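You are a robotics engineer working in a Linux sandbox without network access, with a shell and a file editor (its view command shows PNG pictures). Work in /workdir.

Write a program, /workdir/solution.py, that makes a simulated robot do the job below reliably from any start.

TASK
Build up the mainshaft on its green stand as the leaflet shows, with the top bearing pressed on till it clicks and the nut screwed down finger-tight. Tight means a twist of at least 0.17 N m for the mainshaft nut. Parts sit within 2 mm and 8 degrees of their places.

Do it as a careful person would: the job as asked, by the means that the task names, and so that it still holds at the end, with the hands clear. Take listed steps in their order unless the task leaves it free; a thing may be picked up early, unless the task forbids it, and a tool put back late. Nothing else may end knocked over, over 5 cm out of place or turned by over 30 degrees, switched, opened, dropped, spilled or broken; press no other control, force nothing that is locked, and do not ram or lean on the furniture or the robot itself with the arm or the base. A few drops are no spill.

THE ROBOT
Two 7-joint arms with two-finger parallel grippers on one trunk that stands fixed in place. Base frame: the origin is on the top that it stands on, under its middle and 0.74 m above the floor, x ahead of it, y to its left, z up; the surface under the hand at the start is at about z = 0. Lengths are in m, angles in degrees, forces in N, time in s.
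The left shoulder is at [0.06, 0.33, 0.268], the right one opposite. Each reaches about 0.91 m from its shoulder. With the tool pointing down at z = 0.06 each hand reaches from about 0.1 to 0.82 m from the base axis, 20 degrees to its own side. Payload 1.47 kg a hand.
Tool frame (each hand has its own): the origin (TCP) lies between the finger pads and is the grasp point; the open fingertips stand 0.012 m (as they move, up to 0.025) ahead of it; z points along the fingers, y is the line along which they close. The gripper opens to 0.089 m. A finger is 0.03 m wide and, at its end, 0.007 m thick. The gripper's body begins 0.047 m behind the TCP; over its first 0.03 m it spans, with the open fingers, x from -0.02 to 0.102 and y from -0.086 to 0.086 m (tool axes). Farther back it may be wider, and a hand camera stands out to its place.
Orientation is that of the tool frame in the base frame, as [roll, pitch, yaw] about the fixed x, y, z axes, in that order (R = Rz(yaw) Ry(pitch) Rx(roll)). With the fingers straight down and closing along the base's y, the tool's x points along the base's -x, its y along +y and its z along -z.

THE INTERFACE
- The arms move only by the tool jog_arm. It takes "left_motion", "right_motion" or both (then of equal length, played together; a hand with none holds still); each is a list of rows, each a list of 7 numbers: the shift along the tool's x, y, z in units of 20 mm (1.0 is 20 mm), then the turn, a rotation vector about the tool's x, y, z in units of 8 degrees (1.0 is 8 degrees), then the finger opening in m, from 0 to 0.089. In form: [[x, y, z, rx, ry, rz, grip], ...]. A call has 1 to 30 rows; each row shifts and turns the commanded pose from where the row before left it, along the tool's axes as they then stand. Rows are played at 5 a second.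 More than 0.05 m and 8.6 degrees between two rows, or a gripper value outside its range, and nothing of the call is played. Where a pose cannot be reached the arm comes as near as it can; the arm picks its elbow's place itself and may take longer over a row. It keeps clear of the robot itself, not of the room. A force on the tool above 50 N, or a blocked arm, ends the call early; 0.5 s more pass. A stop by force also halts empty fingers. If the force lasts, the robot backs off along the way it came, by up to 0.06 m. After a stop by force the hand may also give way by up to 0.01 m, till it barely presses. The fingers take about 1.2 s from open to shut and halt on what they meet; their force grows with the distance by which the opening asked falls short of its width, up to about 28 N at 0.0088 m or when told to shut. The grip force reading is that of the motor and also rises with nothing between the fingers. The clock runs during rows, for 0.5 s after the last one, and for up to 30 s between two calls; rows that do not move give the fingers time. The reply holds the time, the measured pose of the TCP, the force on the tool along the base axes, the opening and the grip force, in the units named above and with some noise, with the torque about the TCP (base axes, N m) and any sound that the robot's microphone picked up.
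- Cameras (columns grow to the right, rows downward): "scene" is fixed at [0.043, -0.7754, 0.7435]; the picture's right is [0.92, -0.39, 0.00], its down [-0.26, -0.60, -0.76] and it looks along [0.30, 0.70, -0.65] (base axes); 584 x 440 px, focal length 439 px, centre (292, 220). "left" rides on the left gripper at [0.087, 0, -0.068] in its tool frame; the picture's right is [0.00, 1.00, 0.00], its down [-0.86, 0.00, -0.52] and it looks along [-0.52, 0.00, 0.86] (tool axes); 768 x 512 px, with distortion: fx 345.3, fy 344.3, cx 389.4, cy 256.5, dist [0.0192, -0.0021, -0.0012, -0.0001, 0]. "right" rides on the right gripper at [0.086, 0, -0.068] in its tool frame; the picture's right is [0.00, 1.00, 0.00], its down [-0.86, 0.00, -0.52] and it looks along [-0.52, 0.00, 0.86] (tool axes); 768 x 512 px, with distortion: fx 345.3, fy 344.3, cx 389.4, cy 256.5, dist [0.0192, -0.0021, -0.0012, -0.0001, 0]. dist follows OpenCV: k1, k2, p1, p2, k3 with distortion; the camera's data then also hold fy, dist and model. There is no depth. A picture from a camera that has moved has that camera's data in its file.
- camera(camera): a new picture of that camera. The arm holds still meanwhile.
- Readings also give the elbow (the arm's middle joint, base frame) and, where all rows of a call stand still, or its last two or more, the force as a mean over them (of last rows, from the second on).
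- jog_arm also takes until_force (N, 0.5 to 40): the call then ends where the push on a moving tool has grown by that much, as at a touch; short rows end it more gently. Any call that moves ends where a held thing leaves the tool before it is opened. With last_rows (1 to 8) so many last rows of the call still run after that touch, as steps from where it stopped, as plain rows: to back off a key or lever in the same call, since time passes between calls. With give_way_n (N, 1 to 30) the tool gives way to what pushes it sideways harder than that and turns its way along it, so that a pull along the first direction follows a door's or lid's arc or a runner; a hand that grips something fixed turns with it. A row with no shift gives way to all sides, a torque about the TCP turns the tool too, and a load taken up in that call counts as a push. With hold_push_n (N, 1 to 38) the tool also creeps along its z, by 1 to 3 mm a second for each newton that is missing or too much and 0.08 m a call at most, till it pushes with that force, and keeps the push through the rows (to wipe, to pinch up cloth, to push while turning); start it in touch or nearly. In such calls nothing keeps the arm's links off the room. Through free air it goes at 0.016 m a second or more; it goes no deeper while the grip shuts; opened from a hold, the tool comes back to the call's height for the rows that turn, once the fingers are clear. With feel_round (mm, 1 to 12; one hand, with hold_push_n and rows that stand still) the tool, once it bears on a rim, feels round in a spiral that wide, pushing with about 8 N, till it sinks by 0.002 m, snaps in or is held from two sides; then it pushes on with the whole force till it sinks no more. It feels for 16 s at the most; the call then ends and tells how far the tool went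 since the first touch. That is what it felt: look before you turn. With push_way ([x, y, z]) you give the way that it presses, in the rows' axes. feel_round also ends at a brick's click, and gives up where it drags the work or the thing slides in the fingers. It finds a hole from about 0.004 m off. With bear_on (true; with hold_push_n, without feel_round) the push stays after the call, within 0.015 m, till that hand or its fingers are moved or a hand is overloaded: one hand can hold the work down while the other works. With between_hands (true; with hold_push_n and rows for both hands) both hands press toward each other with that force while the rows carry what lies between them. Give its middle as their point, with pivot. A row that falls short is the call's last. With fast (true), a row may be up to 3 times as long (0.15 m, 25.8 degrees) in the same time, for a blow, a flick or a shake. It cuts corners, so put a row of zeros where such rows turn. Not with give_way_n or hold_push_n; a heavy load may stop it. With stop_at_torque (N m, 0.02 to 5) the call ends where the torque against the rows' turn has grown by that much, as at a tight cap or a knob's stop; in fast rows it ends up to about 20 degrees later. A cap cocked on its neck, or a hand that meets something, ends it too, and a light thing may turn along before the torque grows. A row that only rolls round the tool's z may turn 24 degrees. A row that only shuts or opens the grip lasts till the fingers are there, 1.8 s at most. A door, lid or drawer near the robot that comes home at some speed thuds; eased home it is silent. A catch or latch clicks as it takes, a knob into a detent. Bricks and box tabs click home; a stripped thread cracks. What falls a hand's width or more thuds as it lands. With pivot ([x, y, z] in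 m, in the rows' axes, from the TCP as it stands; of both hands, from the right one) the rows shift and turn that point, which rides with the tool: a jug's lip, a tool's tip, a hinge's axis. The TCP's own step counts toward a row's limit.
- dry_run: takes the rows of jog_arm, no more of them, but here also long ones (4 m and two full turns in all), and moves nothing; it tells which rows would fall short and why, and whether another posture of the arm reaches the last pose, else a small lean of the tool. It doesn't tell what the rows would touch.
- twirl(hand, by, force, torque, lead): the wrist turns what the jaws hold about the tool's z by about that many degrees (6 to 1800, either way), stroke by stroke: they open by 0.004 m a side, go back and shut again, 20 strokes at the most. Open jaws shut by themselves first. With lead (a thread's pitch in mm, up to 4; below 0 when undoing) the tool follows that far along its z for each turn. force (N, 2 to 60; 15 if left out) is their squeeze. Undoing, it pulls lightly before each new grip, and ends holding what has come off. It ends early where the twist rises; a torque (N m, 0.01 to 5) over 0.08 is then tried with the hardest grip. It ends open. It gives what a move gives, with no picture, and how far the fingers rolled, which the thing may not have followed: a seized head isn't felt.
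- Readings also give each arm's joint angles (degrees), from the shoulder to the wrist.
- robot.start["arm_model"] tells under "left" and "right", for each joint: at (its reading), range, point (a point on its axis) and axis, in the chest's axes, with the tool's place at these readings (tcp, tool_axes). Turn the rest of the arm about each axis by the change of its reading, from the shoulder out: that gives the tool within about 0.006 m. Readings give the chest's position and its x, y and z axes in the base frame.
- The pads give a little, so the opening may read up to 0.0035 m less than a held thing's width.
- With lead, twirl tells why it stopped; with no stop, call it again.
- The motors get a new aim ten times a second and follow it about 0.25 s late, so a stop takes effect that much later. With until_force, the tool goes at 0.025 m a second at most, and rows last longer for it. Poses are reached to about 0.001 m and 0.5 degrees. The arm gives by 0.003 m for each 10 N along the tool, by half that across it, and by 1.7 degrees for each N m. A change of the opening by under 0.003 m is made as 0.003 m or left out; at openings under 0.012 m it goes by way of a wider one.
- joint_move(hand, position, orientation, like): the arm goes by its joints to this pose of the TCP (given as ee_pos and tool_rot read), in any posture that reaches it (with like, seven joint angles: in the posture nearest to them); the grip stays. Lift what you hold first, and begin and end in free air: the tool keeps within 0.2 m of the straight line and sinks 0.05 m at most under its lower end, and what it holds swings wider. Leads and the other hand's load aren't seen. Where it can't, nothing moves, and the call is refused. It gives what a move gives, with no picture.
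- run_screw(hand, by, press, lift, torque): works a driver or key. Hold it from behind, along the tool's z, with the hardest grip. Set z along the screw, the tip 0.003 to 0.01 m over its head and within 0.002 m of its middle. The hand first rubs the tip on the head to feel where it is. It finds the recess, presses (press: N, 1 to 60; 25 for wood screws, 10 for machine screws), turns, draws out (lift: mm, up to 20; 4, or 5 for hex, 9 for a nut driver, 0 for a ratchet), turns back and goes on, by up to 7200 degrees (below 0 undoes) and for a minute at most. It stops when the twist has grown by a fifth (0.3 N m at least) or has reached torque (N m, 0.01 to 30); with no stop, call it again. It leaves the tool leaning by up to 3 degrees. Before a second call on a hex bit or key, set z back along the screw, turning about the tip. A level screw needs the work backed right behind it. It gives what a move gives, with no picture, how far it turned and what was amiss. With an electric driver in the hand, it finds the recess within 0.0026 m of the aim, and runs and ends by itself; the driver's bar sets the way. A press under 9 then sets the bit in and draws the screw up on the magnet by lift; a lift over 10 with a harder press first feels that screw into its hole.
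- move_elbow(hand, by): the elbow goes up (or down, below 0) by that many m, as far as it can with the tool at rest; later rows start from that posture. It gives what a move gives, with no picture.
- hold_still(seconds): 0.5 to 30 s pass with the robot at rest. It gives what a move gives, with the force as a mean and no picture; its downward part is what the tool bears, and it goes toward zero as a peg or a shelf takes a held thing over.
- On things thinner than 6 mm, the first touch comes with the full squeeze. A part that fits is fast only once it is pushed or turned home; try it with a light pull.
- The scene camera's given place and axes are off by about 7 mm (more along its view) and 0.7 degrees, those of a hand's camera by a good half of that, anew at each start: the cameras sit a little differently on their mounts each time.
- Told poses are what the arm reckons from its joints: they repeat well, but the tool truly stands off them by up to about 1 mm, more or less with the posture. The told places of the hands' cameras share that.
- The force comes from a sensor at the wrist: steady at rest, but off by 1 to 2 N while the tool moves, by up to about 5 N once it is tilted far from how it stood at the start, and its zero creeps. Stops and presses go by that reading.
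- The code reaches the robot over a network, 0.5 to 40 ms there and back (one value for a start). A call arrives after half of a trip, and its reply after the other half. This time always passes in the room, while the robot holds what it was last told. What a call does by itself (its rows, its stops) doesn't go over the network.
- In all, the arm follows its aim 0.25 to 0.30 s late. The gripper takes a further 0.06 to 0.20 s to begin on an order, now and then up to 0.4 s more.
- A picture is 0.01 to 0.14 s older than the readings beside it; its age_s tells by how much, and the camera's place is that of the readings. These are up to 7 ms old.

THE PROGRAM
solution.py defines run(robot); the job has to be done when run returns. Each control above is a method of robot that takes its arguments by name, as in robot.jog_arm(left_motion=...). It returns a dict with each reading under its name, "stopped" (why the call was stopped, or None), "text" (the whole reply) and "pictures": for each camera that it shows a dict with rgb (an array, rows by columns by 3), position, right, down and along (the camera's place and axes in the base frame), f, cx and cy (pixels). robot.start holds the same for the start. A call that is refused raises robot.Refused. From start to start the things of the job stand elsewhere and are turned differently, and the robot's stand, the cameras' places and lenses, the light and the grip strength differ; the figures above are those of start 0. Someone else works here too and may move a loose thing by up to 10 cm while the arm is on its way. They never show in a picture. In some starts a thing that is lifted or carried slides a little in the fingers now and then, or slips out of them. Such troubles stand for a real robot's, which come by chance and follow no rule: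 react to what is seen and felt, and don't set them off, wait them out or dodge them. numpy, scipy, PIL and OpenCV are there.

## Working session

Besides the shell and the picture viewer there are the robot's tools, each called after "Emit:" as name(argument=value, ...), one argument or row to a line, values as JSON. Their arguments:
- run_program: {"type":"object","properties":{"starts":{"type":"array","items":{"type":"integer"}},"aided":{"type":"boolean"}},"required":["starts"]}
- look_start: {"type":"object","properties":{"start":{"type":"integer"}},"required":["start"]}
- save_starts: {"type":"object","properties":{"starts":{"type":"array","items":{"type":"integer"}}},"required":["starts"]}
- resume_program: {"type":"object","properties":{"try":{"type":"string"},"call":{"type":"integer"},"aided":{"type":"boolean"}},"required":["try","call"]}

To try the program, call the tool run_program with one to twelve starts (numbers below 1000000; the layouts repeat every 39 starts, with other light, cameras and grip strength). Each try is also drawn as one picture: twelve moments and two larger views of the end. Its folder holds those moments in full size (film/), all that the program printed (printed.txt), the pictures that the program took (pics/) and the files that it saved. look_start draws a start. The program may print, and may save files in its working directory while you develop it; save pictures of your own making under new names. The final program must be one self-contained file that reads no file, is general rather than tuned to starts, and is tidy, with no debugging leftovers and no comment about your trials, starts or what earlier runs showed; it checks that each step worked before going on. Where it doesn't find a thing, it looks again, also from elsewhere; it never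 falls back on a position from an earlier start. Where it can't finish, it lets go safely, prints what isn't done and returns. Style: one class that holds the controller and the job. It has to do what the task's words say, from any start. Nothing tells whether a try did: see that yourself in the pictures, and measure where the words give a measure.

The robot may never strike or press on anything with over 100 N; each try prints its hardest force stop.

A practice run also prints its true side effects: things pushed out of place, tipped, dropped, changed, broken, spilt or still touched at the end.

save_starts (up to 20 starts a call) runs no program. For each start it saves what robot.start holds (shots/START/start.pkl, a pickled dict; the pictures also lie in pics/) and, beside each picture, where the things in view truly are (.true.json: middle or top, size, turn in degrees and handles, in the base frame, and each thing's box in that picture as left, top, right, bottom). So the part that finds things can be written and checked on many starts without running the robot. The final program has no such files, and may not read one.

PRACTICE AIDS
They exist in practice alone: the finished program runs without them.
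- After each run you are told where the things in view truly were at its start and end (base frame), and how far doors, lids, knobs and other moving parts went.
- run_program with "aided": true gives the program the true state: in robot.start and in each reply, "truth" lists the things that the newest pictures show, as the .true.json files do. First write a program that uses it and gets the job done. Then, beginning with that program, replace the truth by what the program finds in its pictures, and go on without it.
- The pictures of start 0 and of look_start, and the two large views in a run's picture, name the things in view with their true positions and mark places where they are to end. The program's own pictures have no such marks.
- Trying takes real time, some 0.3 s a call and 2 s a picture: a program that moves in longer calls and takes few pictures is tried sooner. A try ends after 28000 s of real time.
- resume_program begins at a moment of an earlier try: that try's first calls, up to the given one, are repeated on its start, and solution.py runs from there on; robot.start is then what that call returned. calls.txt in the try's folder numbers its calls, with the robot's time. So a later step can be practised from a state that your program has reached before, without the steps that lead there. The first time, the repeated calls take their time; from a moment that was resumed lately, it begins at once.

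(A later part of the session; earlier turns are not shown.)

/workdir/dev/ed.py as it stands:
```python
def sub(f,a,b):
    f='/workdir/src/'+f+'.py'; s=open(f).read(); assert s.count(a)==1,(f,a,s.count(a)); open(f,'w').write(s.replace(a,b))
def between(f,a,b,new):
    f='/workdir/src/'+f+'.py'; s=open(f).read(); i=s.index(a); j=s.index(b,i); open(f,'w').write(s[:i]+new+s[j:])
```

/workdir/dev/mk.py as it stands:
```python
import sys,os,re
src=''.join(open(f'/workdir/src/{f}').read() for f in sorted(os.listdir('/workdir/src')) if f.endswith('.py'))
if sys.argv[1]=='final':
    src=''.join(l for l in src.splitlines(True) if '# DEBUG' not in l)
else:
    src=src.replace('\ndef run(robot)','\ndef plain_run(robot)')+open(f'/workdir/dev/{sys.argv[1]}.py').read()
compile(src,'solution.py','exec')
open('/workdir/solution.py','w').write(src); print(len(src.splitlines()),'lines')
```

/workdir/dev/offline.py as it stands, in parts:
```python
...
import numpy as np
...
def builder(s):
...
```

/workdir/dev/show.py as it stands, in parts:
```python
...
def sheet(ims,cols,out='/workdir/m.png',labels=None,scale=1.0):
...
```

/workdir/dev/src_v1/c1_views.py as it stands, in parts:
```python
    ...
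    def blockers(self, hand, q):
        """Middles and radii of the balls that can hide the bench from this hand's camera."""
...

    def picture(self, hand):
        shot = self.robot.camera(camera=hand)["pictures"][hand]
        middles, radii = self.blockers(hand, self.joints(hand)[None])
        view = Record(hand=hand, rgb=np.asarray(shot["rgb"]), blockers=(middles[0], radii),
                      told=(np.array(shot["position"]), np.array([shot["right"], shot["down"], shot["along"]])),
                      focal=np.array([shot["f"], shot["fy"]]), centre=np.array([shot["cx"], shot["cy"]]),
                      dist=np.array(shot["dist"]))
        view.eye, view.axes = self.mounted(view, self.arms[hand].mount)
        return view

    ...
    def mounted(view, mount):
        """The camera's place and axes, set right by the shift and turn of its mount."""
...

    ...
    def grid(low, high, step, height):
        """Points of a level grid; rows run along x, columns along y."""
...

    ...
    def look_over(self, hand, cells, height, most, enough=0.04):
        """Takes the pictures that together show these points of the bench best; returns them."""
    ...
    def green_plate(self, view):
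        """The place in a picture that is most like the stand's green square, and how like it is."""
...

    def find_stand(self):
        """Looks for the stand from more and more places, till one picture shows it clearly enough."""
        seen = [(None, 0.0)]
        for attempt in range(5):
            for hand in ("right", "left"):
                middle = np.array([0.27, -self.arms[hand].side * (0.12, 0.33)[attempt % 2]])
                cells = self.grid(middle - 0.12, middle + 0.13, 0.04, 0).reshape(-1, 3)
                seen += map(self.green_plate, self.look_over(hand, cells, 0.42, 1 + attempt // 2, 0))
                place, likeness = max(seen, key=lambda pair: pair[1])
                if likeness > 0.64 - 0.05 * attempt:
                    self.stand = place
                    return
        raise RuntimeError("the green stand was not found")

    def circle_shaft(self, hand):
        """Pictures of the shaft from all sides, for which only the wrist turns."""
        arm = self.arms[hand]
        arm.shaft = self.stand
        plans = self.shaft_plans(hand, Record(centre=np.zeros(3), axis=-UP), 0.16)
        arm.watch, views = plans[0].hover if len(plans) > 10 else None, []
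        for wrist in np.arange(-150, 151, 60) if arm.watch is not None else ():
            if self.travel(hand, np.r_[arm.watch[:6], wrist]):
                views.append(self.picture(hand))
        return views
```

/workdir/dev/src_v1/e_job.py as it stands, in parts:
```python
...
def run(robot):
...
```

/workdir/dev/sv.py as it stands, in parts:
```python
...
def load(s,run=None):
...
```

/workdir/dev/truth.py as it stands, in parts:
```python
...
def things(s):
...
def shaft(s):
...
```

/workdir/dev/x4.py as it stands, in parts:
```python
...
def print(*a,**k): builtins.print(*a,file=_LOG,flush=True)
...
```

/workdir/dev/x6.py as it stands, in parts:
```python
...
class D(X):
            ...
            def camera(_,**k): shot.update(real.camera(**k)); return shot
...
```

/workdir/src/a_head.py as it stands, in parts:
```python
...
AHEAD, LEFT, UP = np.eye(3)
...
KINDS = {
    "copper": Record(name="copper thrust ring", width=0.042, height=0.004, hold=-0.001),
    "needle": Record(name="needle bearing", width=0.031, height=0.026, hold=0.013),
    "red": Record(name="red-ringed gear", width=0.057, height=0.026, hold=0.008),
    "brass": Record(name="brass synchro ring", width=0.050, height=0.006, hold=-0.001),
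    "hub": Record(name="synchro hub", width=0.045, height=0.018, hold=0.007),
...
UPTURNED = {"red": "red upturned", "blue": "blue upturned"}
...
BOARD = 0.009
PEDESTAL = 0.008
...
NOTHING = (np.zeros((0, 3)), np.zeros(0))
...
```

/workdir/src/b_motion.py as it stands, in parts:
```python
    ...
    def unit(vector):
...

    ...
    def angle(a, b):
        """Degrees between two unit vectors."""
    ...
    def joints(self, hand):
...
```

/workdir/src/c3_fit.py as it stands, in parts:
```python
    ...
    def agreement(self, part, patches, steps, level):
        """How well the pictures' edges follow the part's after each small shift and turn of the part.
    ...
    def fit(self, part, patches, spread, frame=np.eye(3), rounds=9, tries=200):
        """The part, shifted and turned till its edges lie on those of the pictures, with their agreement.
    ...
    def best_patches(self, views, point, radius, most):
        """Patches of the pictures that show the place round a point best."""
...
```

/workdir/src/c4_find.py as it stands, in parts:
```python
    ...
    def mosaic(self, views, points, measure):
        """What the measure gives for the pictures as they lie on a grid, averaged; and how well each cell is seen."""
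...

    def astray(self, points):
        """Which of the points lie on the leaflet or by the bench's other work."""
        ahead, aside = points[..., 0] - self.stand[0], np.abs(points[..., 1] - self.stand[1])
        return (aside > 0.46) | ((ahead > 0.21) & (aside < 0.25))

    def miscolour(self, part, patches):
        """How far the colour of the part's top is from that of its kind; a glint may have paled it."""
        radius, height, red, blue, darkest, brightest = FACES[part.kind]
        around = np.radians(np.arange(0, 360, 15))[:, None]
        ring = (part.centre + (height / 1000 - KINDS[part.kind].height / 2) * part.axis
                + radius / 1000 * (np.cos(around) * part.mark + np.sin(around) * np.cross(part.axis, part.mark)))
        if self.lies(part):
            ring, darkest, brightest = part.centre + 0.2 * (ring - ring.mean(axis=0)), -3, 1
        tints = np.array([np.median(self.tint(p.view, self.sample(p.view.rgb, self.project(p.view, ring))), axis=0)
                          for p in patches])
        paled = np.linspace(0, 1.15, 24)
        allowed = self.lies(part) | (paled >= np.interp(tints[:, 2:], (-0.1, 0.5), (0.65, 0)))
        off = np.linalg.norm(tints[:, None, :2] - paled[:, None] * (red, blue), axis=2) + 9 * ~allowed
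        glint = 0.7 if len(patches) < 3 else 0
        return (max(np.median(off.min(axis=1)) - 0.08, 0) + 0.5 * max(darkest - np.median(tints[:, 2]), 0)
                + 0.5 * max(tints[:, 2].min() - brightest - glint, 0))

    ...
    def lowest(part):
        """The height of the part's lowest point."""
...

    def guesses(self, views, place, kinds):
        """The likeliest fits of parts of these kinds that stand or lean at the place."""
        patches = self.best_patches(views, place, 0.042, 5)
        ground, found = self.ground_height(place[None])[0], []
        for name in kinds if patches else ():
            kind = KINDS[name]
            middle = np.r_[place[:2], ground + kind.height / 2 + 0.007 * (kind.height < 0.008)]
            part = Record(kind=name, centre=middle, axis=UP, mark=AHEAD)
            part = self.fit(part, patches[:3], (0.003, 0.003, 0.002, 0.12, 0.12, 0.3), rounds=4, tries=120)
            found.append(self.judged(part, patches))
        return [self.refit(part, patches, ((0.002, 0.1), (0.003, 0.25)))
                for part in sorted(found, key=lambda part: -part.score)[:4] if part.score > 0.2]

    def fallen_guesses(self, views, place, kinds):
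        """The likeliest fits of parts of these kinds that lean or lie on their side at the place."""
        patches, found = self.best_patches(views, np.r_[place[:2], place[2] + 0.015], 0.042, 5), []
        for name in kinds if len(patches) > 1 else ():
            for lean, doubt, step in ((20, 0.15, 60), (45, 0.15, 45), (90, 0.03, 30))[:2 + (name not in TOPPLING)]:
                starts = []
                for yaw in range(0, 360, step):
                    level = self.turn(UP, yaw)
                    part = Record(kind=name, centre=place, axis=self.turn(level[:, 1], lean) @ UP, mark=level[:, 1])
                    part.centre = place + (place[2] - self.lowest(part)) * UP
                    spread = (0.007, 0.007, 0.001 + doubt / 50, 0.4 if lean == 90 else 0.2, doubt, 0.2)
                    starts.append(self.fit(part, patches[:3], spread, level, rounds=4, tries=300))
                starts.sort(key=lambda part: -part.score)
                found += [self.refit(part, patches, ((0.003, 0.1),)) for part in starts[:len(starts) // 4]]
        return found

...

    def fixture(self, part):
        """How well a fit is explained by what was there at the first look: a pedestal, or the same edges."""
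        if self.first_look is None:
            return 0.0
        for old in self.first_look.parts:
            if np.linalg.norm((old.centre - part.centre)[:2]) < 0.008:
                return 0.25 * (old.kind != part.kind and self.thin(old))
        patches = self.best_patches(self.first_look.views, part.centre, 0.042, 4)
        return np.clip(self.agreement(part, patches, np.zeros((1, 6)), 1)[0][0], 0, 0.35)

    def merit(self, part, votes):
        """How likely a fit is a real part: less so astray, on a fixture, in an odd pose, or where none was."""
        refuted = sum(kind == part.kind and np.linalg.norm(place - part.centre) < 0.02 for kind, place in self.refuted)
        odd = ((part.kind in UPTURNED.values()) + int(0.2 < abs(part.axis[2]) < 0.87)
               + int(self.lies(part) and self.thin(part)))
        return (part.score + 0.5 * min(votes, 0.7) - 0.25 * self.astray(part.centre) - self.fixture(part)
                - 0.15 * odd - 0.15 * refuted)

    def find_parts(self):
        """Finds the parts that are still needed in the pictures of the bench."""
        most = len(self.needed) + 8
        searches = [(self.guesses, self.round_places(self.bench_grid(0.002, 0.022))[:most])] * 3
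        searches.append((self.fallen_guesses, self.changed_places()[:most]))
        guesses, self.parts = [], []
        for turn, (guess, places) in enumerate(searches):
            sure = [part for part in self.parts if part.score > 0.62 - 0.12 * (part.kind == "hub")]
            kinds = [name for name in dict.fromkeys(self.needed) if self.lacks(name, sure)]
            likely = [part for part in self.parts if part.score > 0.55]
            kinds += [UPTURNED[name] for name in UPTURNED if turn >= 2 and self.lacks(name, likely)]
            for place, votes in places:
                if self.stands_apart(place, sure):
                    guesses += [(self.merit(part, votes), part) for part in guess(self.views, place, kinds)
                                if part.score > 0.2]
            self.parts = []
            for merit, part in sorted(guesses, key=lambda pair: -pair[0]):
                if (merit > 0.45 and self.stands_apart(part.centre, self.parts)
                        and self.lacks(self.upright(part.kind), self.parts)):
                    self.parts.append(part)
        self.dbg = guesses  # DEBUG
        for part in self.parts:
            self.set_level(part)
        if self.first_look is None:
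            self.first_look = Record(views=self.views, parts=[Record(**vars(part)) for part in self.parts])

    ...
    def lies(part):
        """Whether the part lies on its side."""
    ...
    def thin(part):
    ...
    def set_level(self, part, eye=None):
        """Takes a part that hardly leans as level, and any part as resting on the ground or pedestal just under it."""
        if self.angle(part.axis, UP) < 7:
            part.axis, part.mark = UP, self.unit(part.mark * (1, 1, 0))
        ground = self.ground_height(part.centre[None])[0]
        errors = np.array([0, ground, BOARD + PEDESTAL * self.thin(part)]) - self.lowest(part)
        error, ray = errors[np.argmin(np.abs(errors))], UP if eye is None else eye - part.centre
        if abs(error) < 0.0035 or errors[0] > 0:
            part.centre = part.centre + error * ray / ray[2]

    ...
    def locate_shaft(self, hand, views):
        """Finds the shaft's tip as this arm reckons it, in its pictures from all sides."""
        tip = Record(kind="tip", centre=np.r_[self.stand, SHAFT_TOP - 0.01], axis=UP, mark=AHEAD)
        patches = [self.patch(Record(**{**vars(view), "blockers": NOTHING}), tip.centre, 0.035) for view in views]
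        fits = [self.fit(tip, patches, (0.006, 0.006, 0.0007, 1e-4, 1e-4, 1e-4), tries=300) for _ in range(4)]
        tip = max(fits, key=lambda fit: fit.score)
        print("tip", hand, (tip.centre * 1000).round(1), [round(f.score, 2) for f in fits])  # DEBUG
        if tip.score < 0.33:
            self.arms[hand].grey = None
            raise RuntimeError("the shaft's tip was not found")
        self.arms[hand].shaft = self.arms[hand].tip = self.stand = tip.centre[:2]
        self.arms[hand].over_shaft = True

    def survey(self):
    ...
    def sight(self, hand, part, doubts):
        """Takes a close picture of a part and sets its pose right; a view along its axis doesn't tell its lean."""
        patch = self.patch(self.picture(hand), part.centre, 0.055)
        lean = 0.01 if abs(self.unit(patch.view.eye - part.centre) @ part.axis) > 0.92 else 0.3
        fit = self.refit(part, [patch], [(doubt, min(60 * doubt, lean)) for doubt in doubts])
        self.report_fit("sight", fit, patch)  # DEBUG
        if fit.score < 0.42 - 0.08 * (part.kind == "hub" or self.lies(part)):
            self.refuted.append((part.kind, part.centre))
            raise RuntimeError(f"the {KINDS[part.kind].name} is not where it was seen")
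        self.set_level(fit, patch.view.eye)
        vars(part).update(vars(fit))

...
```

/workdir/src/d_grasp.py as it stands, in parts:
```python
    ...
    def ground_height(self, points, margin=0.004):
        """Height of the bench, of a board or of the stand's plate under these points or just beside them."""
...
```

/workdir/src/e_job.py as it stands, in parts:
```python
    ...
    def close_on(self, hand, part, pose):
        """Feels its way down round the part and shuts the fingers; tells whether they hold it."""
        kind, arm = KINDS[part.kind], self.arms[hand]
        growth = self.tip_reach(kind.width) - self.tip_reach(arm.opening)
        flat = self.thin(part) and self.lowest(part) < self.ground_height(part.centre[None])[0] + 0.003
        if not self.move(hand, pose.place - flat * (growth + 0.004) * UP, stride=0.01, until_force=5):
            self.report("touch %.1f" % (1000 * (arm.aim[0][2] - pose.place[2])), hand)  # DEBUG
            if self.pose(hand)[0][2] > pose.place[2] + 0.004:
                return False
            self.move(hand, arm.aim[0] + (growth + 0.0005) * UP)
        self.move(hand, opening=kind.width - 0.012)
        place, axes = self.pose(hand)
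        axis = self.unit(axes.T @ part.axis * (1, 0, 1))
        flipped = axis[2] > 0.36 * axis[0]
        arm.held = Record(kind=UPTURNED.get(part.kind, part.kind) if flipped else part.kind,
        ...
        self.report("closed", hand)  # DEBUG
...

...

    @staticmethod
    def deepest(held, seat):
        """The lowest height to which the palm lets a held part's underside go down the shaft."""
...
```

```bash
cd /workdir; python - <<'EOF'
import sys; sys.path.insert(0,'dev')
from ed import *
between('c1_views','    def picture(self, hand):','    @staticmethod\n    def mounted','''    def shoot(self, camera):
        """A new picture with its camera's data as they are told."""
        shot = self.robot.camera(camera=camera)["pictures"][camera]
        eye, axes = np.array(shot["position"]), np.array([shot["right"], shot["down"], shot["along"]])
        return Record(hand=camera, rgb=np.asarray(shot["rgb"]), eye=eye, axes=axes, told=(eye, axes), blockers=NOTHING,
                      focal=np.array([shot["f"], shot.get("fy", shot["f"])]), centre=np.array([shot["cx"], shot["cy"]]),
                      dist=np.array(shot.get("dist", np.zeros(5))))

    def picture(self, hand):
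        """A new picture of a hand's camera, with the camera's true place and with what hides the bench."""
        view, (middles, radii) = self.shoot(hand), self.blockers(hand, self.joints(hand)[None])
        view.blockers, (view.eye, view.axes) = (middles[0], radii), self.mounted(view, self.arms[hand].mount)
        return view

''')
between('c2_calib','    def find_stand(self):','    def circle_shaft','''    def find_stand(self):
        """Looks for the stand from more and more places, till several pictures agree on where it is."""
        from_afar, seen = self.green_plate(self.shoot("scene")), []

        def support(place):
            return (sum(max(likeness - 0.3, 0) for other, likeness in seen + [from_afar]
                        if np.linalg.norm(other - place) < 0.04)
                    - 0.3 * sum(np.linalg.norm(other[:2] - place) < 0.04 for _, other in self.refuted))

        for attempt in range(5):
            for hand in ("right", "left"):
                middle = np.array([0.27, -self.arms[hand].side * (0.12, 0.33)[attempt % 2]])
                cells = self.grid(middle - 0.12, middle + 0.13, 0.04, 0).reshape(-1, 3)
                seen += map(self.green_plate, self.look_over(hand, cells, 0.42, 1 + attempt // 2, 0))
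                place, likeness = max(seen, key=lambda pair: support(pair[0]) + 0.1 * pair[1], default=(None, 0))
                if likeness > 0.6 - 0.05 * attempt and support(place) > 0.7 - 0.1 * attempt:
                    self.stand = place
                    return
        raise RuntimeError("the green stand was not found")

''')
sub('c4_find','''            self.arms[hand].grey = None
            raise''','''            self.arms[hand].grey = None
            if not any(arm.over_shaft for arm in self.arms.values()):
                self.refuted.append(("tip", tip.centre))
                self.stand = None
            raise''')
EOF
grep -n "NOTHING" src/*.py
cat > /tmp/m.py <<'EOF'
import sys,json,glob; sys.path.insert(0,'/workdir/dev')
import truth as TR, numpy as np
P=[]
for s in range(39):
    S=TR.shaft(s); seen={}
    for f in glob.glob(f'/workdir/shots/{s}/pics/*.true.json'):
        for t in json.load(open(f))['things']:
            seen[(t['name'],tuple(t['centre']))]=t
    for t in seen.values():
        P.append((t['name'],s,t['centre'][0]-S[0],t['centre'][1]-S[1],t['size'][0]))
for n in sorted({p[0] for p in P}):
    A=np.array([p[2:] for p in P if p[0]==n]); print('%-24s'%n,len(A),(A[:,:2].min(0)*1000).round(),(A[:,:2].max(0)*1000).round(),'front',((A[:,0]+A[:,2]/2).max()*1000).round())
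EOF
python /tmp/m.py; cat dev/truth.py
```

```text
src/a_head.py:90:NOTHING = (np.zeros((0, 3)), np.zeros(0))
src/c1_views.py:30:        return Record(hand=camera, rgb=np.asarray(shot["rgb"]), eye=eye, axes=axes, told=(eye, axes), blockers=NOTHING,
src/c4_find.py:237:        patches = [self.patch(Record(**{**vars(view), "blockers": NOTHING}), tip.centre, 0.035) for view in views]
src/c4_find.py:297:        view.blockers = NOTHING
black lock washer        39 [-31. 280.] [ 66. 297.] front 81.0
blue-ringed gear         37 [-227. -428.] [161.  16.] front 187.0
brass synchro ring       78 [-101. -249.] [ 65. 129.] front 90.0
copper thrust ring       39 [-133. -163.] [ -16. -107.] front 5.0
distance sleeve          37 [-170.  -23.] [183. 330.] front 200.0
flange nut               7 [ 10. 524.] [ 10. 524.] front 20.0
green-ringed gear        38 [-227. -383.] [202.  39.] front 222.0
grooved shift sleeve     39 [-236.  -78.] [151. 283.] front 181.0
left gear board          12 [ 45. 203.] [ 63. 209.] front 188.0
mainshaft bearing        36 [-228. -425.] [203.  20.] front 226.0
mainshaft leaflet        14 [294. -62.] [343.  67.] front 553.0
mainshaft nut            38 [-187.  -51.] [228. 319.] front 240.0
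needle bearing           75 [-221. -419.] [233. 369.] front 248.0
pump gear                4 [-20. 410.] [-20. 410.] front 1.0
red scrap tin            1 [110. 415.] [110. 415.] front 170.0
red-ringed gear          38 [-200.   -7.] [204. 336.] front 232.0
right gear board         4 [   7. -237.] [  46. -200.] front 171.0
synchro hub              37 [-205. -426.] [167.  88.] front 190.0
yellow-ringed gear       38 [-231.  -28.] [178. 308.] front 201.0
import json,numpy as np
SHORT={'copper thrust ring':'copper','needle bearing':'needle','red-ringed gear':'red','brass synchro ring':'brass','synchro hub':'hub','grooved shift sleeve':'shift','blue-ringed gear':'blue','yellow-ringed gear':'yellow','distance sleeve':'spacer','green-ringed gear':'green','mainshaft bearing':'bearing','black lock washer':'washer','mainshaft nut':'nut'}
def things(s):
    T={}
    for c in ['scene','left','right']:
        for t in json.load(open(f'/workdir/shots/{s%39}/pics/000_{c}.true.json'))['things']:
            T[(t['name'],tuple(t['centre']))]=t
    return list(T.values())
def shaft(s):
    T=things(s); c=[t for t in T if t['name'].startswith('copper')][0]['centre']; b=sorted([t['centre'] for t in T if t['name'].startswith('brass sy')],key=lambda c:c[1])
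    w=[t for t in T if t['name'].startswith('black')][0]['centre']
    x=(c[0]+.04+b[1][0]+.04+w[0]-.045+b[0][0]-.045)/4; y=(c[1]+b[1][1])/2
    if s%39==29: return np.array([.28,.1])
    if s%39==33: return np.array([.28,-.4])
    return np.array([round((x-.03)/.05)*.05+.03,round(y/.05)*.05])Traceback (most recent call last):
  File "<stdin>", line 18, in <module>
  File "/workdir/dev/ed.py", line 4, in between
    f='/workdir/src/'+f+'.py'; s=open(f).read(); i=s.index(a); j=s.index(b,i); open(f,'w').write(s[:i]+new+s[j:])
                                                   ~~~~~~~^^^
ValueError: substring not found
```

```bash
cd /workdir; cat > /tmp/n.py <<'EOF'
import sys,json,os; sys.path.insert(0,'/workdir/dev'); sys.path.insert(0,'/tmp')
from ck import *
from show import sheet
import truth as TR
def load(run,n):
    s=int(run.split('start')[-1]); b=builder(s)
    S=pickle.load(open(f'/workdir/runs/{run}/sv{n}.pkl','rb')); b.views=[Record(**v) for v in S['views']]
    b.stand=S['stand']; b.needed=S['needed']; b.stack_top=S['stack_top']; b.parts=[Record(**p) for p in S['parts']]; b.boards=[Record(**p) for p in S['boards']]; b.refuted=S['refuted']
    for h,a in S['arms'].items(): vars(b.arms[h]).update(a)
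    if n: 
        S=pickle.load(open(f'/workdir/runs/{run}/sv0.pkl','rb')); b.first_look=Record(views=[Record(**v) for v in S['views']],parts=[Record(**p) for p in S['parts']])
    return b
def top(b,step=0.0012):
    x,y=b.stand; P=b.grid((-0.1,y-0.62),(x+0.42,y+0.72),step,0)
    im=np.dstack([b.mosaic(b.views,P,lambda v,f,s,k=k:f[...,k].astype(float))[0] for k in range(3)]).clip(0,255).astype(np.uint8)
    for d in (0.19,0.21,0.25): im[int((x+d+0.1)/step),::6]=(255,0,255)
    for d in (-0.46,-0.25,0.25,0.46): im[::6,int((d+0.62)/step)]=(255,0,255)
    return np.ascontiguousarray(im[::-1,::-1])
if __name__=='__main__':
    sheet([top(load(r,0),0.0016) for r in ('051_start1111','051_start1106','051_start1121','051_start1101')],2)
EOF
python /tmp/n.py; cat dev/show.py | head -20
```

```text
import numpy as np, cv2
def sheet(ims,cols,out='/workdir/m.png',labels=None,scale=1.0):
    ims=[cv2.resize(i,None,fx=scale,fy=scale,interpolation=cv2.INTER_AREA if scale<1 else cv2.INTER_CUBIC) if scale!=1 else i.copy() for i in ims]
    H=max(i.shape[0] for i in ims);W=max(i.shape[1] for i in ims)
    m=np.zeros((H*((len(ims)+cols-1)//cols),W*cols,3),np.uint8)
    for k,i in enumerate(ims):
        if i.ndim==2: i=np.dstack([i]*3)
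        i=np.ascontiguousarray(np.clip(i,0,255).astype(np.uint8))
        if labels:
            for n,t in enumerate(str(labels[k]).split('\n')):
                cv2.putText(i,t,(2,11+11*n),0,0.38,(0,0,0),3); cv2.putText(i,t,(2,11+11*n),0,0.38,(255,255,0),1)
        m[k//cols*H:k//cols*H+i.shape[0],k%cols*W:k%cols*W+i.shape[1]]=i
    cv2.imwrite(out,m[...,::-1])
```

View /workdir/m.png

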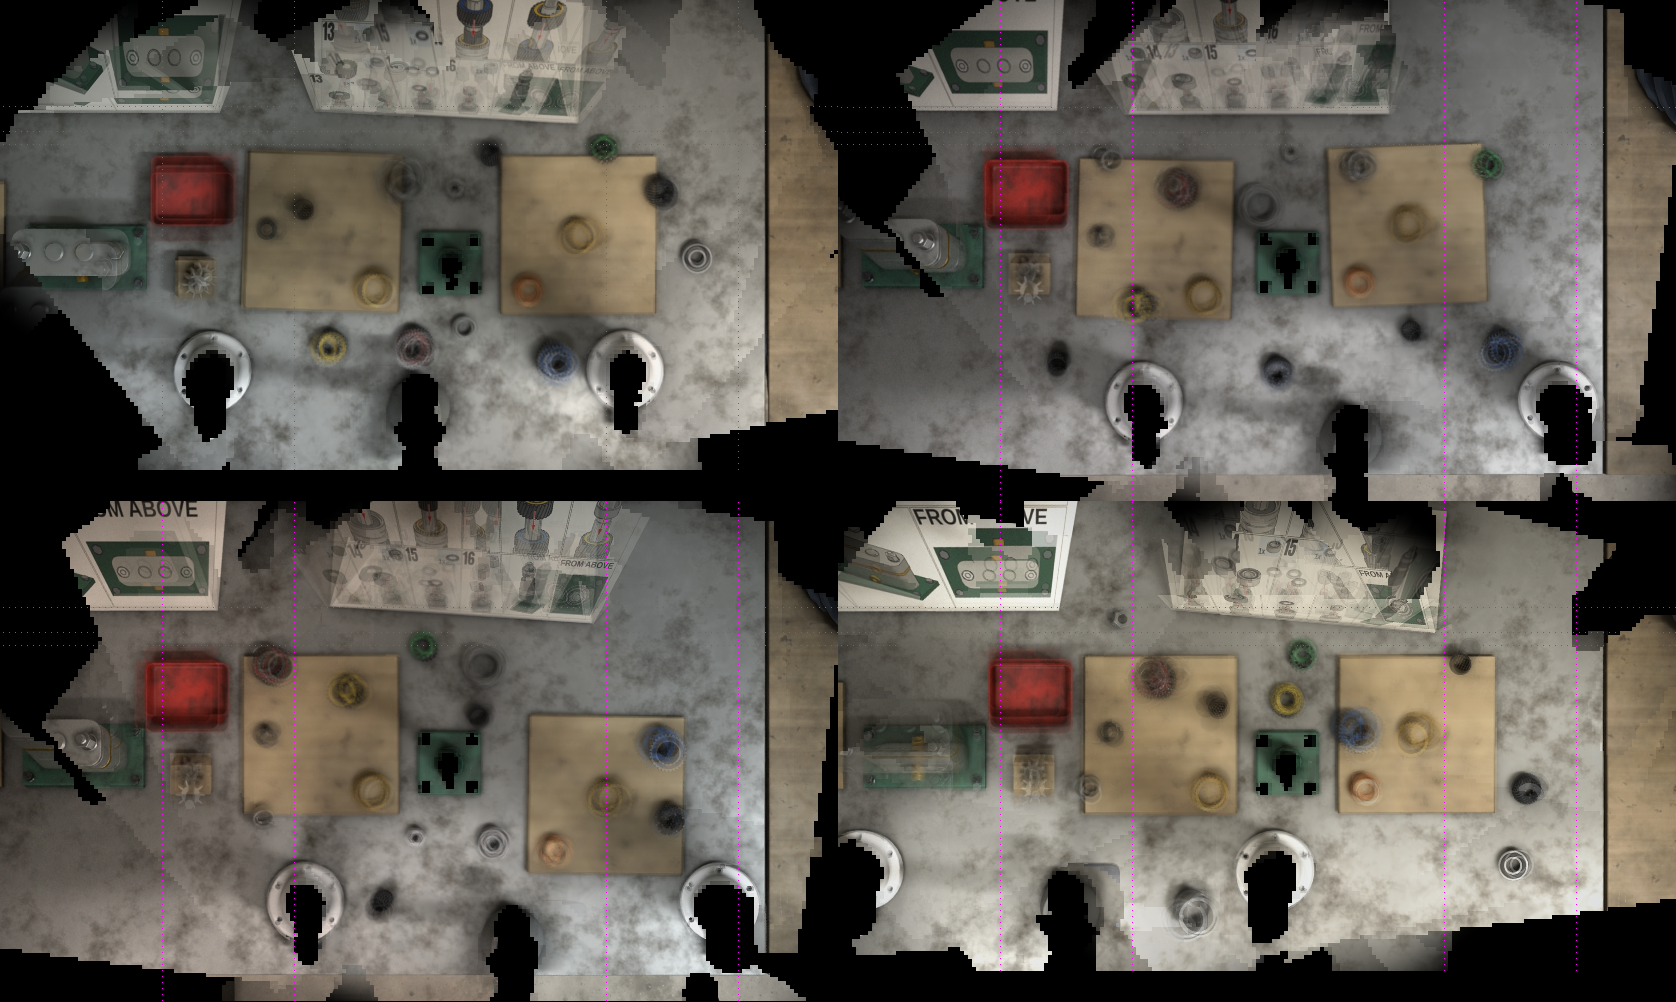

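```bash
cd /workdir; grep -n "def find_stand\|def circle_shaft" src/*.py
```

```text
src/c1_views.py:144:    def find_stand(self):
src/c1_views.py:158:    def circle_shaft(self, hand):
```

```bash
cd /workdir; python - <<'EOF'
import sys; sys.path.insert(0,'dev')
from ed import *
between('c1_views','    def find_stand(self):','    def circle_shaft','''    def find_stand(self):
        """Looks for the stand from more and more places, till several pictures agree on where it is."""
        from_afar, seen = self.green_plate(self.shoot("scene")), []

        def support(place):
            return (sum(max(likeness - 0.3, 0) for other, likeness in seen + [from_afar]
                        if np.linalg.norm(other - place) < 0.04)
                    - 0.3 * sum(np.linalg.norm(other[:2] - place) < 0.04 for _, other in self.refuted))

        for attempt in range(5):
            for hand in ("right", "left"):
                middle = np.array([0.27, -self.arms[hand].side * (0.12, 0.33)[attempt % 2]])
                cells = self.grid(middle - 0.12, middle + 0.13, 0.04, 0).reshape(-1, 3)
                seen += map(self.green_plate, self.look_over(hand, cells, 0.42, 1 + attempt // 2, 0))
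                place, likeness = max(seen, key=lambda pair: support(pair[0]) + 0.1 * pair[1], default=(None, 0))
                if likeness > 0.6 - 0.05 * attempt and support(place) > 0.7 - 0.1 * attempt:
                    self.stand = place
                    return
        raise RuntimeError("the green stand was not found")

''')
sub('c4_find','''            self.arms[hand].grey = None
            raise''','''            self.arms[hand].grey = None
            if not any(arm.over_shaft for arm in self.arms.values()):
                self.refuted.append(("tip", tip.centre))
                self.stand = None
            raise''')
between('c4_find','    def astray(self, points):','    def miscolour','''    def astray(self, points):
        """Which of the points lie by the leaflets or by the bench's other work."""
        ahead, aside = np.moveaxis(points[..., :2] - self.stand, -1, 0)
        return (np.abs(aside) > 0.46) | (ahead > 0.21) | ((aside > 0.35) & (ahead > -0.06))

''')
sub('c4_find','''                                if part.score > 0.2]
''','''                                if part.score > 0.2 + 0.3 * self.astray(part.centre)]
''')
EOF
grep -n -A60 "DROPPED washer" runs/051_start1106/log.txt | cut -c1-200 | head -90
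```

```text
295:DROPPED washer [ 28.9  34.  266.7]
296-Mishap: the lock washer slipped out of the fingers.
297-== washer 1024.8
298-survey 19 views 1098.3 {'left': (True, array([ 0.3, -1.2,  0.5,  2. ,  5.7, -0.5])), 'right': (True, array([ 0.1, -1.8, -1.1, 11.7, -1.6, -2. ]))} 2 boards
299-  nut 453 96 6 t0 0.61; washer 307 137 17 t22 0.42
300-  study 17s
301-  #80 on shaft 1.6 1.9/0.42 washer [280.7 100.  190.1] tilt 10 score 0.49
302-  #81 on shaft 1.6 1.9/0.42 washer [280.7 100.  190.1] tilt 10 score 0.49
303-far entry [ 33. -46. -12. 167.  16.  48.  69.]
304-plan left 240 35 0.018 4.49 [ 40. -35. -15. 171.  22.  32.  64.]
305-  #82 sight washer [305.1 129.    7.1] tilt 16 score 0.50
306-Mishap: no way was found to the lock washer.
307-== washer 1129.8
308-survey 19 views 1198.5 {'left': (True, array([ 0.3, -1.2,  0.5,  2. ,  5.7, -0.5])), 'right': (True, array([ 0.1, -1.8, -1.1, 11.7, -1.6, -2. ]))} 2 boards
309-  nut 452 96 6 t0 0.69; washer 307 137 15 t14 0.51
310-  study 11s
311-far entry [ -7. -25.  24. 154.  40.  62.  33.]
312-plan left 225 35 0.018 3.46 [ -6. -20.  26. 156.  42.  55.  31.]
313-  #83 sight washer [303.1 131.    8.4] tilt 12 score 0.36
314-Mishap: the lock washer is not where it was seen.
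315-== washer 1217.0
316-survey 19 views 1284.3 {'left': (True, array([ 0.3, -1.2,  0.5,  2. ,  5.7, -0.5])), 'right': (True, array([ 0.1, -1.8, -1.1, 11.7, -1.6, -2. ]))} 2 boards
317-  nut 452 95 6 t0 0.78; washer 259 509 7 t22 0.24
318-  study 13s
319-plan left 180 -15 0.018 2.41 [-40. -21.   0. 158.  -3.  50. -37.]
320-  #84 sight washer [263.9 508.9  18.1] tilt 21 score 0.17
321-Mishap: the lock washer is not where it was seen.
322-== washer 1302.2
323-survey 21 views 1377.4 {'left': (True, array([ 0.3, -1.2,  0.5,  2. ,  5.7, -0.5])), 'right': (True, array([ 0.1, -1.8, -1.1, 11.7, -1.6, -2. ]))} 2 boards
324-  nut 452 96 6 t0 0.63; washer 322 400 15 t0 0.29
325-  study 12s
326-plan left 60 0 0.018 0.6 [ -15.  -31.   -0.  165.   -0.   46. -135.]
327-  #85 sight washer [323.4 398.5   5.4] tilt 13 score 0.27
328-Mishap: the lock washer is not where it was seen.
329-== washer 1393.7
330-survey 16 views 1443.2 {'left': (True, array([ 0.3, -1.2,  0.5,  2. ,  5.7, -0.5])), 'right': (True, array([ 0.1, -1.8, -1.1, 11.7, -1.6, -2. ]))} 2 boards
331-  nut 452 96 6 t0 0.79
332-  study 11s
333-Mishap: the lock washer was not found.
334-== washer 1443.2
335-survey 20 views 1528.0 {'left': (True, array([ 0.3, -1.2,  0.5,  2. ,  5.7, -0.5])), 'right': (True, array([ 0.1, -1.8, -1.1, 11.7, -1.6, -2. ]))} 2 boards
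336-  nut 452 96 6 t0 0.76; washer 307 137 16 t16 0.50
337-  study 12s
338-far entry [ -6. -26.  24. 155.  40.  60.  33.]
339-plan left 225 35 0.018 4.42 [ -5. -22.  26. 157.  43.  54.  31.]
340-  #86 sight washer [303.9 132.4   9.6] tilt 13 score 0.41
341-Mishap: the lock washer is not where it was seen.
342-Not done: lock washer, mainshaft nut.
343-real 1809 sim 1554.3 needed ['washer', 'nut']
```

```bash
cd /workdir; cat dev/fits.py; cat /tmp/f.py; grep -n -B6 -A3 "does not sit right" runs/051_start1101/log.txt | cut -c1-180 | head -90
```

```text
import sys; sys.path.insert(0,'/workdir/dev')
from sv import *
from show import sheet
def getfits(run):
    L=pickle.load(open(glob.glob(f'/workdir/runs/{run}/log.pkl')[0],'rb'))
    return [(tag,Record(**f),Record(**v),t) for tag,f,v,t in L['fits']],L
if __name__=='__main__':
    b=builder(0); ims=[];labs=[]
    for arg in sys.argv[1:]:
        run,ids=arg.split(':'); F,_=getfits(run)
        for i in (range(len(F)) if ids=='all' else [k for k in range(len(F)) if ids in F[k][0]+' '+F[k][1].kind] if not ids[0].isdigit() else map(int,ids.split(','))):
            tag,f,v,t=F[i]; ims.append(draw(b,f,Record(view=v),220,R=min(v.rgb.shape[0]/2,345*1.0*max(KINDS[f.kind].width,0.036)/((f.centre-v.eye)@v.axes[2])))); labs.append('%s #%d %s %s\n%.2f z%.1f t%.0f'%(run.split('start')[-1],i,tag,f.kind,f.score,f.centre[2]*1000,b.angle(f.axis,UP)))
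    sheet(ims,6,labels=labs)
import sys; sys.path.insert(0,'/workdir/dev')
from ck import *
from multiprocessing import Pool
cv2.setNumThreads(1)
def one(c):
    run,k=c; b=drop_state(run,k)
    if not b.truth: return ""
    old=b.parts; prime(b,run); t0=time.time(); b.find_parts(); out=[]
    hit=lambda P,t: any(b.upright(p.kind)==t[0] and np.linalg.norm((p.centre-t[1])[:2])<0.008 for p in P)
    for t in b.truth:
        if not hit(b.parts,t) or not hit(old,t):
            g=[(m,p) for m,p in b.dbg if b.upright(p.kind)==t[0] and np.linalg.norm((p.centre-t[1])[:2])<0.008]
            g=max(g,key=lambda x:x[0]) if g else None
            out.append('%s %s t%.0f%s%s'%('+' if hit(b.parts,t) else '-' if not hit(old,t) else '--',t[0],t[2],' m%.2f s%.2f t%.0f'%(g[0],g[1].score,b.angle(g[1].axis,UP)) if g else '',''))
    ph=['%s@%s m%.2f t%.0f'%(p.kind,([t[0] for t in b.truth if np.linalg.norm((p.centre-t[1])[:2])<0.025] or [(p.centre*1000).round()])[0],[m for m,q in b.dbg if q is p][0],b.angle(p.axis,UP)) for p in b.parts if not any(hit([p],t) for t in b.truth)]
    pickle.dump([vars(p) for p in b.parts],open('/tmp/parts_%s_%d.pkl'%c,'wb'))
    return '%s/%d %.0fs %s  PH %s'%(run[-4:],k,time.time()-t0,'; '.join(out),'; '.join(ph))
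if __name__=='__main__':
    with Pool(2) as P:
        for r in P.imap(one,cases(sys.argv[1] if len(sys.argv)>1 else '047_*')): print(r,flush=True)
82-    GAUGE brass right shift 0.23 play 12.85/12.30
83-     PEEK brass r off [ 0.   0.  -1.1] tool xy [-0. -0.] tilt 0 yaw 20.0
84-  lower 144.3 -> 145.5 r 229.6 -349.4 166.2  F [-0.3, -0.1, -0.1] 0.01 w 0.0496 27.7 
85-     PEEK brass r off [ 0.   0.  -0.5] tool xy [-0. -0.] tilt 0 yaw 20.0
86-  #22 on shaft 6.9 8.2/0.03 brass [ 234.4 -340.6   87.9] tilt 10 score 0.54
87-  #23 on shaft 6.9 8.2/0.03 brass [ 234.4 -340.6   87.9] tilt 10 score 0.54
88:The brass synchro ring does not sit right and is taken off again.
89-take off right [-0.7 -0.  -0.7] -0.8 0.75 [ 23. -18.   1. 137. -18. 111. -20.]
90-  closed r 242.3 -334.3 107.7  F [2.0, -1.6, 2.4] 0.1 w 0.038 1.7 
91-  #24 on shaft 3.5 7.3/0.01 brass [ 227.3 -342.2   84.5] tilt 16 score 0.60
92-  #25 on shaft 3.5 7.3/0.01 brass [ 227.3 -342.2   84.5] tilt 16 score 0.60
93:The brass synchro ring does not sit right and is taken off again.
94-take off right [-0.6 -0.1 -0.8] -0.8 1.68 [ 49. -39.   3. 154. -31. 108. -38.]
95-  closed r 226.5 -332.5 103.9  F [-2.2, 0.5, 2.2] 0.1 w 0.0496 27.3 
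96-  STOP 424.2 stopped in row 3 (right hand): the held thing left the tool; the commanded pose is now the measured one
97-  #26 on shaft 7.1 4.0/0.06 brass [ 227.5 -347.8   88.1] tilt 13 score 0.48
98-  #27 on shaft 7.1 4.0/0.06 brass [ 227.5 -347.8   88.1] tilt 13 score 0.48
99:The brass synchro ring does not sit right and is taken off again.
100-take off right [-0.8 -0.  -0.6] -0.66 1.45 [ 33. -43.   2. 151. -25. 104. -40.]
101-  closed r 229.7 -342.7 109.9  F [1.5, -0.5, 2.7] 0.13 w 0.0384 1.8 
102-  #28 on shaft 3.5 7.3/0.06 brass [ 224.2 -348.2   84.5] tilt 15 score 0.68
103-  #29 on shaft 3.5 7.3/0.06 brass [ 224.2 -348.2   84.5] tilt 15 score 0.68
104:The brass synchro ring does not sit right and is taken off again.
105-take off right [-0.9  0.  -0.5] -0.73 1.69 [ -3. -18.   0. 134.  -2. 111.  -3.]
106-  closed r 231.3 -348.4 103.3  F [-0.5, -0.5, 0.2] 0.03 w 0.0492 27.2 
107-  #30 held brass [ 230.9 -348.9  261.7] tilt 1 score 0.81
--
166-    GAUGE shift right shift 0.17 play 15.65/15.00
167-     PEEK shift r off [ 0.   0.  -1.2] tool xy [-0. -0.] tilt 1 yaw 173.0
168-  lower 126.7 -> 126.0 r 229.3 -345.6 160.3  F [-0.7, -0.3, -1.0] 0.07 w 0.0596 28.5 
169-     PEEK shift r off [-1.   0.  -0.7] tool xy [-0.2  1. ] tilt 1 yaw 173.0
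170-  #45 on shaft 9.3 0.8/0.44 shift [ 230.7 -348.5  102.3] tilt 10 score 0.66
171-  #46 on shaft 9.3 0.8/0.44 shift [ 230.7 -348.5  102.3] tilt 10 score 0.66
172:The shift sleeve does not sit right and is taken off again.
173-take off right [-0.8  0.  -0.6] -0.66 1.2 [ 11. -27.   1. 138. -12. 108. -18.]
174-  closed r 234.5 -346.7 120.1  F [0.7, -2.1, 0.7] 0.04 w 0.0596 28.1 
175-  #47 held shift [ 229.8 -347.9  262.1] tilt 2 score 0.37
```

```bash
cd /workdir; python dev/mk.py x8; python dev/fits.py 051_start1106:82,83,86,84,85; cat dev/offline.py | head -40; cp dev/final_v1.py solution.py
```

```text
1927 lines
import sys,pickle,types,time; sys.path.insert(0,'/workdir/dev')
import numpy as np
from truth import *
src=''.join(open(f'/workdir/src/{f}').read() for f in sorted(__import__('os').listdir('/workdir/src')) if f.endswith('.py'))
exec(compile(src,'src','exec'),globals())
class Fake:
    class Refused(Exception): pass
    def __init__(s,st): s.start=st
def truth_part(t):
    return Record(kind=SHORT[t['name']],centre=np.array(t['centre']),axis=UP.copy(),mark=np.array([np.cos(np.radians(t['yaw'])),np.sin(np.radians(t['yaw'])),0]),tilt=t['tilt'])
def builder(s):
    b=MainshaftBuilder(Fake(pickle.load(open(f'/workdir/shots/{s%39}/start.pkl','rb'))))
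    return b
```

View /workdir/m.png

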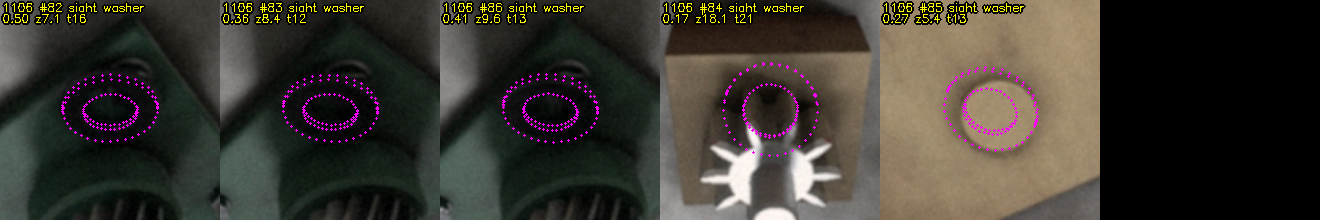

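```bash
cd /workdir; python - <<'EOF'
import sys; sys.path.insert(0,'dev')
from ed import *
between('c4_find','    @staticmethod\n    def lowest(part):','    def guesses','''    def foot(self, part):
        """The part's lowest point."""
        kind, axis = KINDS[part.kind], part.axis * (1 if part.axis[2] > 0 else -1)
        return part.centre - (kind.height * axis + kind.width * self.unit(UP - axis[2] * axis)) / 2

    def supports(self, part):
        """How far the part would rise to rest on what is surely under it, on a slab nearby, and on a pedestal."""
        foot = self.foot(part)
        return np.array([self.ground_height(np.array([foot, part.centre]), -0.006).min(),
                         self.ground_height(part.centre[None])[0], BOARD + PEDESTAL * self.thin(part)]) - foot[2]

    def judged(self, part, patches):
        """The part with its score lessened where its colour or its height over the ground is amiss."""
        sunk, rise, _ = self.supports(part)
        afloat = max(-rise - PEDESTAL * self.thin(part) - 0.004, sunk - 0.005, 0)
        part.raw = part.score, self.miscolour(part, patches), afloat  # DEBUG
        part.score = part.score - 40 * afloat - self.miscolour(part, patches)
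        return part

''')
sub('c4_find','place + (place[2] - self.lowest(part)) * UP','place + (place - self.foot(part)) * UP')
sub('c4_find','''        ground = self.ground_height(part.centre[None])[0]
        errors = np.array([0, ground, BOARD + PEDESTAL * self.thin(part)]) - self.lowest(part)
        error, ray = errors[np.argmin(np.abs(errors))], UP if eye is None else eye - part.centre
''','''        errors, ray = self.supports(part), UP if eye is None else eye - part.centre
        error = errors[np.argmin(np.abs(errors))]
''')
sub('c4_find','''if fit.score < 0.42 - 0.08 * (part.kind == "hub" or self.lies(part)):''','''if fit.score < 0.42 - 0.08 * (part.kind == "hub" or self.angle(part.axis, UP) > 7):''')
sub('e_job','''self.lowest(part) < self.ground_height(part.centre[None])[0] + 0.003''','''self.supports(part)[1] > -0.003''')
EOF
grep -n "lowest" src/*.py dev/*.py | cut -c1-160
cat > /tmp/o.py <<'EOF'
import sys; sys.path.insert(0,'/tmp'); sys.path.insert(0,'/workdir/dev')
from n import *
from multiprocessing import Pool
cv2.setNumThreads(1)
def one(c):
    b=load(*c); old=b.parts; t=time.time(); b.find_parts()
    f=lambda P:'; '.join('%s %.0f %.0f %.0f t%.0f %.2f'%(p.kind,*p.centre*1000,b.angle(p.axis,UP),p.score) for p in P)
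    same=lambda p,P:any(q.kind==p.kind and np.linalg.norm(q.centre-p.centre)<0.004 for q in P)
    return '%s %.0fs  was: %s\n     now: %s'%(c,time.time()-t,f([p for p in old if not same(p,b.parts)]),f([p for p in b.parts if not same(p,old)]))
if __name__=='__main__':
    C=[(d.split('/')[-1],k) for d in sorted(glob.glob('/workdir/runs/'+sys.argv[1])) for k in range(30) if os.path.exists(d+'/sv%d.pkl'%k)]
    with Pool(2) as P:
        for r in P.imap(one,C): print(r,flush=True)
EOF
timeout 570 python /tmp/o.py '051_start11[01]*'
```

```text
src/c4_find.py:90:        """The part's lowest point."""
src/e_job.py:213:        """The lowest height to which the palm lets a held part's underside go down the shaft."""
dev/final_v1.py:895:        lowest = part.centre[2] - (kind.height * abs(part.axis[2]) + kind.width * np.hypot(*part.axis[:2])) / 2
dev/final_v1.py:897:        afloat = max(lowest - support - 0.004, -0.005 - lowest, 0)
dev/final_v1.py:1395:        """The lowest height to which the palm lets a held part's underside go down the shaft."""
('051_start1101', 0) 29s  was: 
     now: 
('051_start1101', 1) 76s  was: 
     now: 
('051_start1101', 2) 85s  was: shift 3 -196 22 t22 0.54; nut 459 -75 6 t0 0.61
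     now: shift 2 -196 12 t0 0.53; nut 39 -275 12 t95 0.32
('051_start1101', 3) 37s  was: nut 458 -76 6 t0 0.60
     now: nut 294 -420 13 t97 0.47
('051_start1101', 4) 16s  was: nut 459 -76 6 t0 0.51
     now: nut 100 -284 13 t109 0.32
('051_start1101', 5) 7s  was: 
     now: 
('051_start1106', 0) 27s  was: 
     now: 
('051_start1106', 1) 30s  was: 
     now: 
('051_start1106', 2) 15s  was: 
     now: 
('051_start1106', 3) 17s  was: washer 259 509 7 t22 0.24
     now: 
('051_start1106', 4) 17s  was: 
     now: 
('051_start1106', 5) 15s  was: 
     now: 
('051_start1106', 6) 17s  was: 
     now: 
('051_start1111', 0) 26s  was: 
     now: 
('051_start1111', 1) 15s  was: 
     now: 
('051_start1111', 2) 11s  was: 
     now: 
('051_start1111', 3) 9s  was: 
     now: 
('051_start1111', 4) 18s  was: nut 529 395 12 t90 0.28
     now: nut 57 18 13 t96 0.56
('051_start1111', 5) 19s  was: nut 57 22 12 t90 0.51
     now: nut 358 -58 12 t90 0.46
('051_start1111', 6) 19s  was: nut 358 -57 12 t86 0.43
     now: nut 55 16 12 t89 0.57
('051_start1116', 0) 28s  was: 
     now: 
('051_start1116', 1) 11s  was: 
     now: 
('051_start1116', 2) 6s  was: 
     now: 
```

```bash
cd /workdir; python - <<'EOF'
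import sys; sys.path.insert(0,'dev')
from ed import *
between('c4_find','    def astray(self, points):','    def miscolour','''    def astray(self, points):
        """Which of the points lie by the leaflets or by the bench's other work."""
        ahead, aside = np.moveaxis(points[..., :2] - self.stand, -1, 0)
        return ((np.abs(aside) > 0.46) | (ahead > np.where(np.abs(aside) < 0.25, 0.21, 0.25))
                | ((aside > 0.35) & (ahead > -0.06)))

''')
between('c4_find','    def fixture(self, part):','    def find_parts','''    def fixture(self, part):
        """How well a fit is explained by what was there at the first look: a pedestal, or the same edges."""
        if self.first_look is None:
            return 0.0
        for old in self.first_look.parts:
            if np.linalg.norm((old.centre - part.centre)[:2]) < 0.008:
                return 0.25 * self.thin(old)
        patches = self.best_patches(self.first_look.views, part.centre, 0.042, 4)
        return np.clip(self.agreement(part, patches, np.zeros((1, 6)), 1)[0][0], 0, 0.35)

    def merit(self, part, votes, known):
        """How likely a fit is a real part: more so where one is known to be, less so where none was."""
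        refuted = sum(kind == part.kind and np.linalg.norm(place - part.centre) < 0.02 for kind, place in self.refuted)
        odd = ((part.kind in UPTURNED.values()) + int(0.2 < abs(part.axis[2]) < 0.87)
               + int(self.lies(part) and self.thin(part)))
        again = any(old.kind == part.kind and np.linalg.norm(old.centre - part.centre) < 0.008 for old in known)
        doubt = -0.1 if again else 0.25 * self.astray(part.centre) + self.fixture(part)
        return part.score + 0.5 * min(votes, 0.7) - doubt - 0.15 * (odd + refuted)

''')
sub('c4_find','''        guesses, self.parts = [], []
''','''        known, guesses, self.parts = [part for part in self.parts if part.score > 0.5], [], []
''')
sub('c4_find','''[(self.merit(part, votes), part) for''','''[(self.merit(part, votes, known), part) for''')
sub('c4_find','0.2 + 0.3 * self.astray','0.2 + 0.15 * self.astray')
EOF
cat > /tmp/m.py <<'EOF'
import sys,json,glob; sys.path.insert(0,'/workdir/dev')
from ck import *
import truth as TR
for s in range(39):
    b=builder(s); b.stand=TR.shaft(s)
    for t in TR.things(s):
        if t['name'] in TR.SHORT and b.astray(np.array(t['centre'])): print(s,t['name'],np.round((t['centre'][:2]-b.stand)*1000))
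EOF
python /tmp/m.py; grep -n "DROPPED\|^survey\|^  nut\|Mishap\|sight nut\|held nut" runs/051_start1111/log.txt | cut -c1-150
```

```text
4:survey 28 views 81.4 {'left': (True, array([ 1. ,  1.6,  1. , -7.8, -5.3,  0.7])), 'right': (True, array([-2. , -0.7,  0.6,  9.7, -3.5, -3. ]))} 2 b
191:DROPPED yellow [-111.2   87.   243.5]
192:Mishap: the yellow-ringed gear slipped out of the fingers.
194:survey 18 views 752.4 {'left': (True, array([ 1. ,  1.6,  1. , -7.8, -5.3,  0.7])), 'right': (True, array([-2. , -0.7,  0.6,  9.7, -3.5, -3. ]))} 
220:DROPPED spacer [-31.9   4.6 289.1]
221:Mishap: the distance sleeve slipped out of the fingers.
223:survey 19 views 923.6 {'left': (True, array([ 1. ,  1.6,  1. , -7.8, -5.3,  0.7])), 'right': (True, array([-2. , -0.7,  0.6,  9.7, -3.5, -3. ]))} 
270:DROPPED bearing [  90.1 -268.5  182.1]
271:Mishap: the mainshaft bearing slipped out of the fingers.
273:survey 17 views 1130.2 {'left': (True, array([ 1. ,  1.6,  1. , -7.8, -5.3,  0.7])), 'right': (True, array([-2. , -0.7,  0.6,  9.7, -3.5, -3. ]))}
310:  #83 sight nut [347.6 -58.4   6.3] tilt 1 score 1.03
311:  #84 sight nut [347.5 -58.4   5.8] tilt 1 score 1.00
314:DROPPED nut [ 23.   -1.3 284.3]
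315:Mishap: the mainshaft nut slipped out of the fingers.
317:survey 16 views 1306.4 {'left': (True, array([ 1. ,  1.6,  1. , -7.8, -5.3,  0.7])), 'right': (True, array([-2. , -0.7,  0.6,  9.7, -3.5, -3. ]))}
318:  nut 529 395 12 t90 0.28
323:  #87 sight nut [528.9 376.6   8.1] tilt 83 score 0.11
324:Mishap: the mainshaft nut is not where it was seen.
326:survey 16 views 1386.8 {'left': (True, array([ 1. ,  1.6,  1. , -7.8, -5.3,  0.7])), 'right': (True, array([-2. , -0.7,  0.6,  9.7, -3.5, -3. ]))}
327:  nut 57 22 12 t90 0.51
329:Mishap: no way was found to the mainshaft nut.
331:survey 16 views 1446.7 {'left': (True, array([ 1. ,  1.6,  1. , -7.8, -5.3,  0.7])), 'right': (True, array([-2. , -0.7,  0.6,  9.7, -3.5, -3. ]))}
332:  nut 358 -57 12 t86 0.43
335:  #88 sight nut [357.7 -57.6  11.4] tilt 90 score 0.63
336:  #89 sight nut [357.7 -57.3  12.4] tilt 89 score 0.75
340:  #90 sight nut [ 326.3 -183.1   15.7] tilt 1 score 1.01
341:  #91 sight nut [ 325.8 -183.5   15.3] tilt 1 score 1.00
343:  #92 held nut [230.8 -50.1 261.8] tilt 0 score 0.90
```

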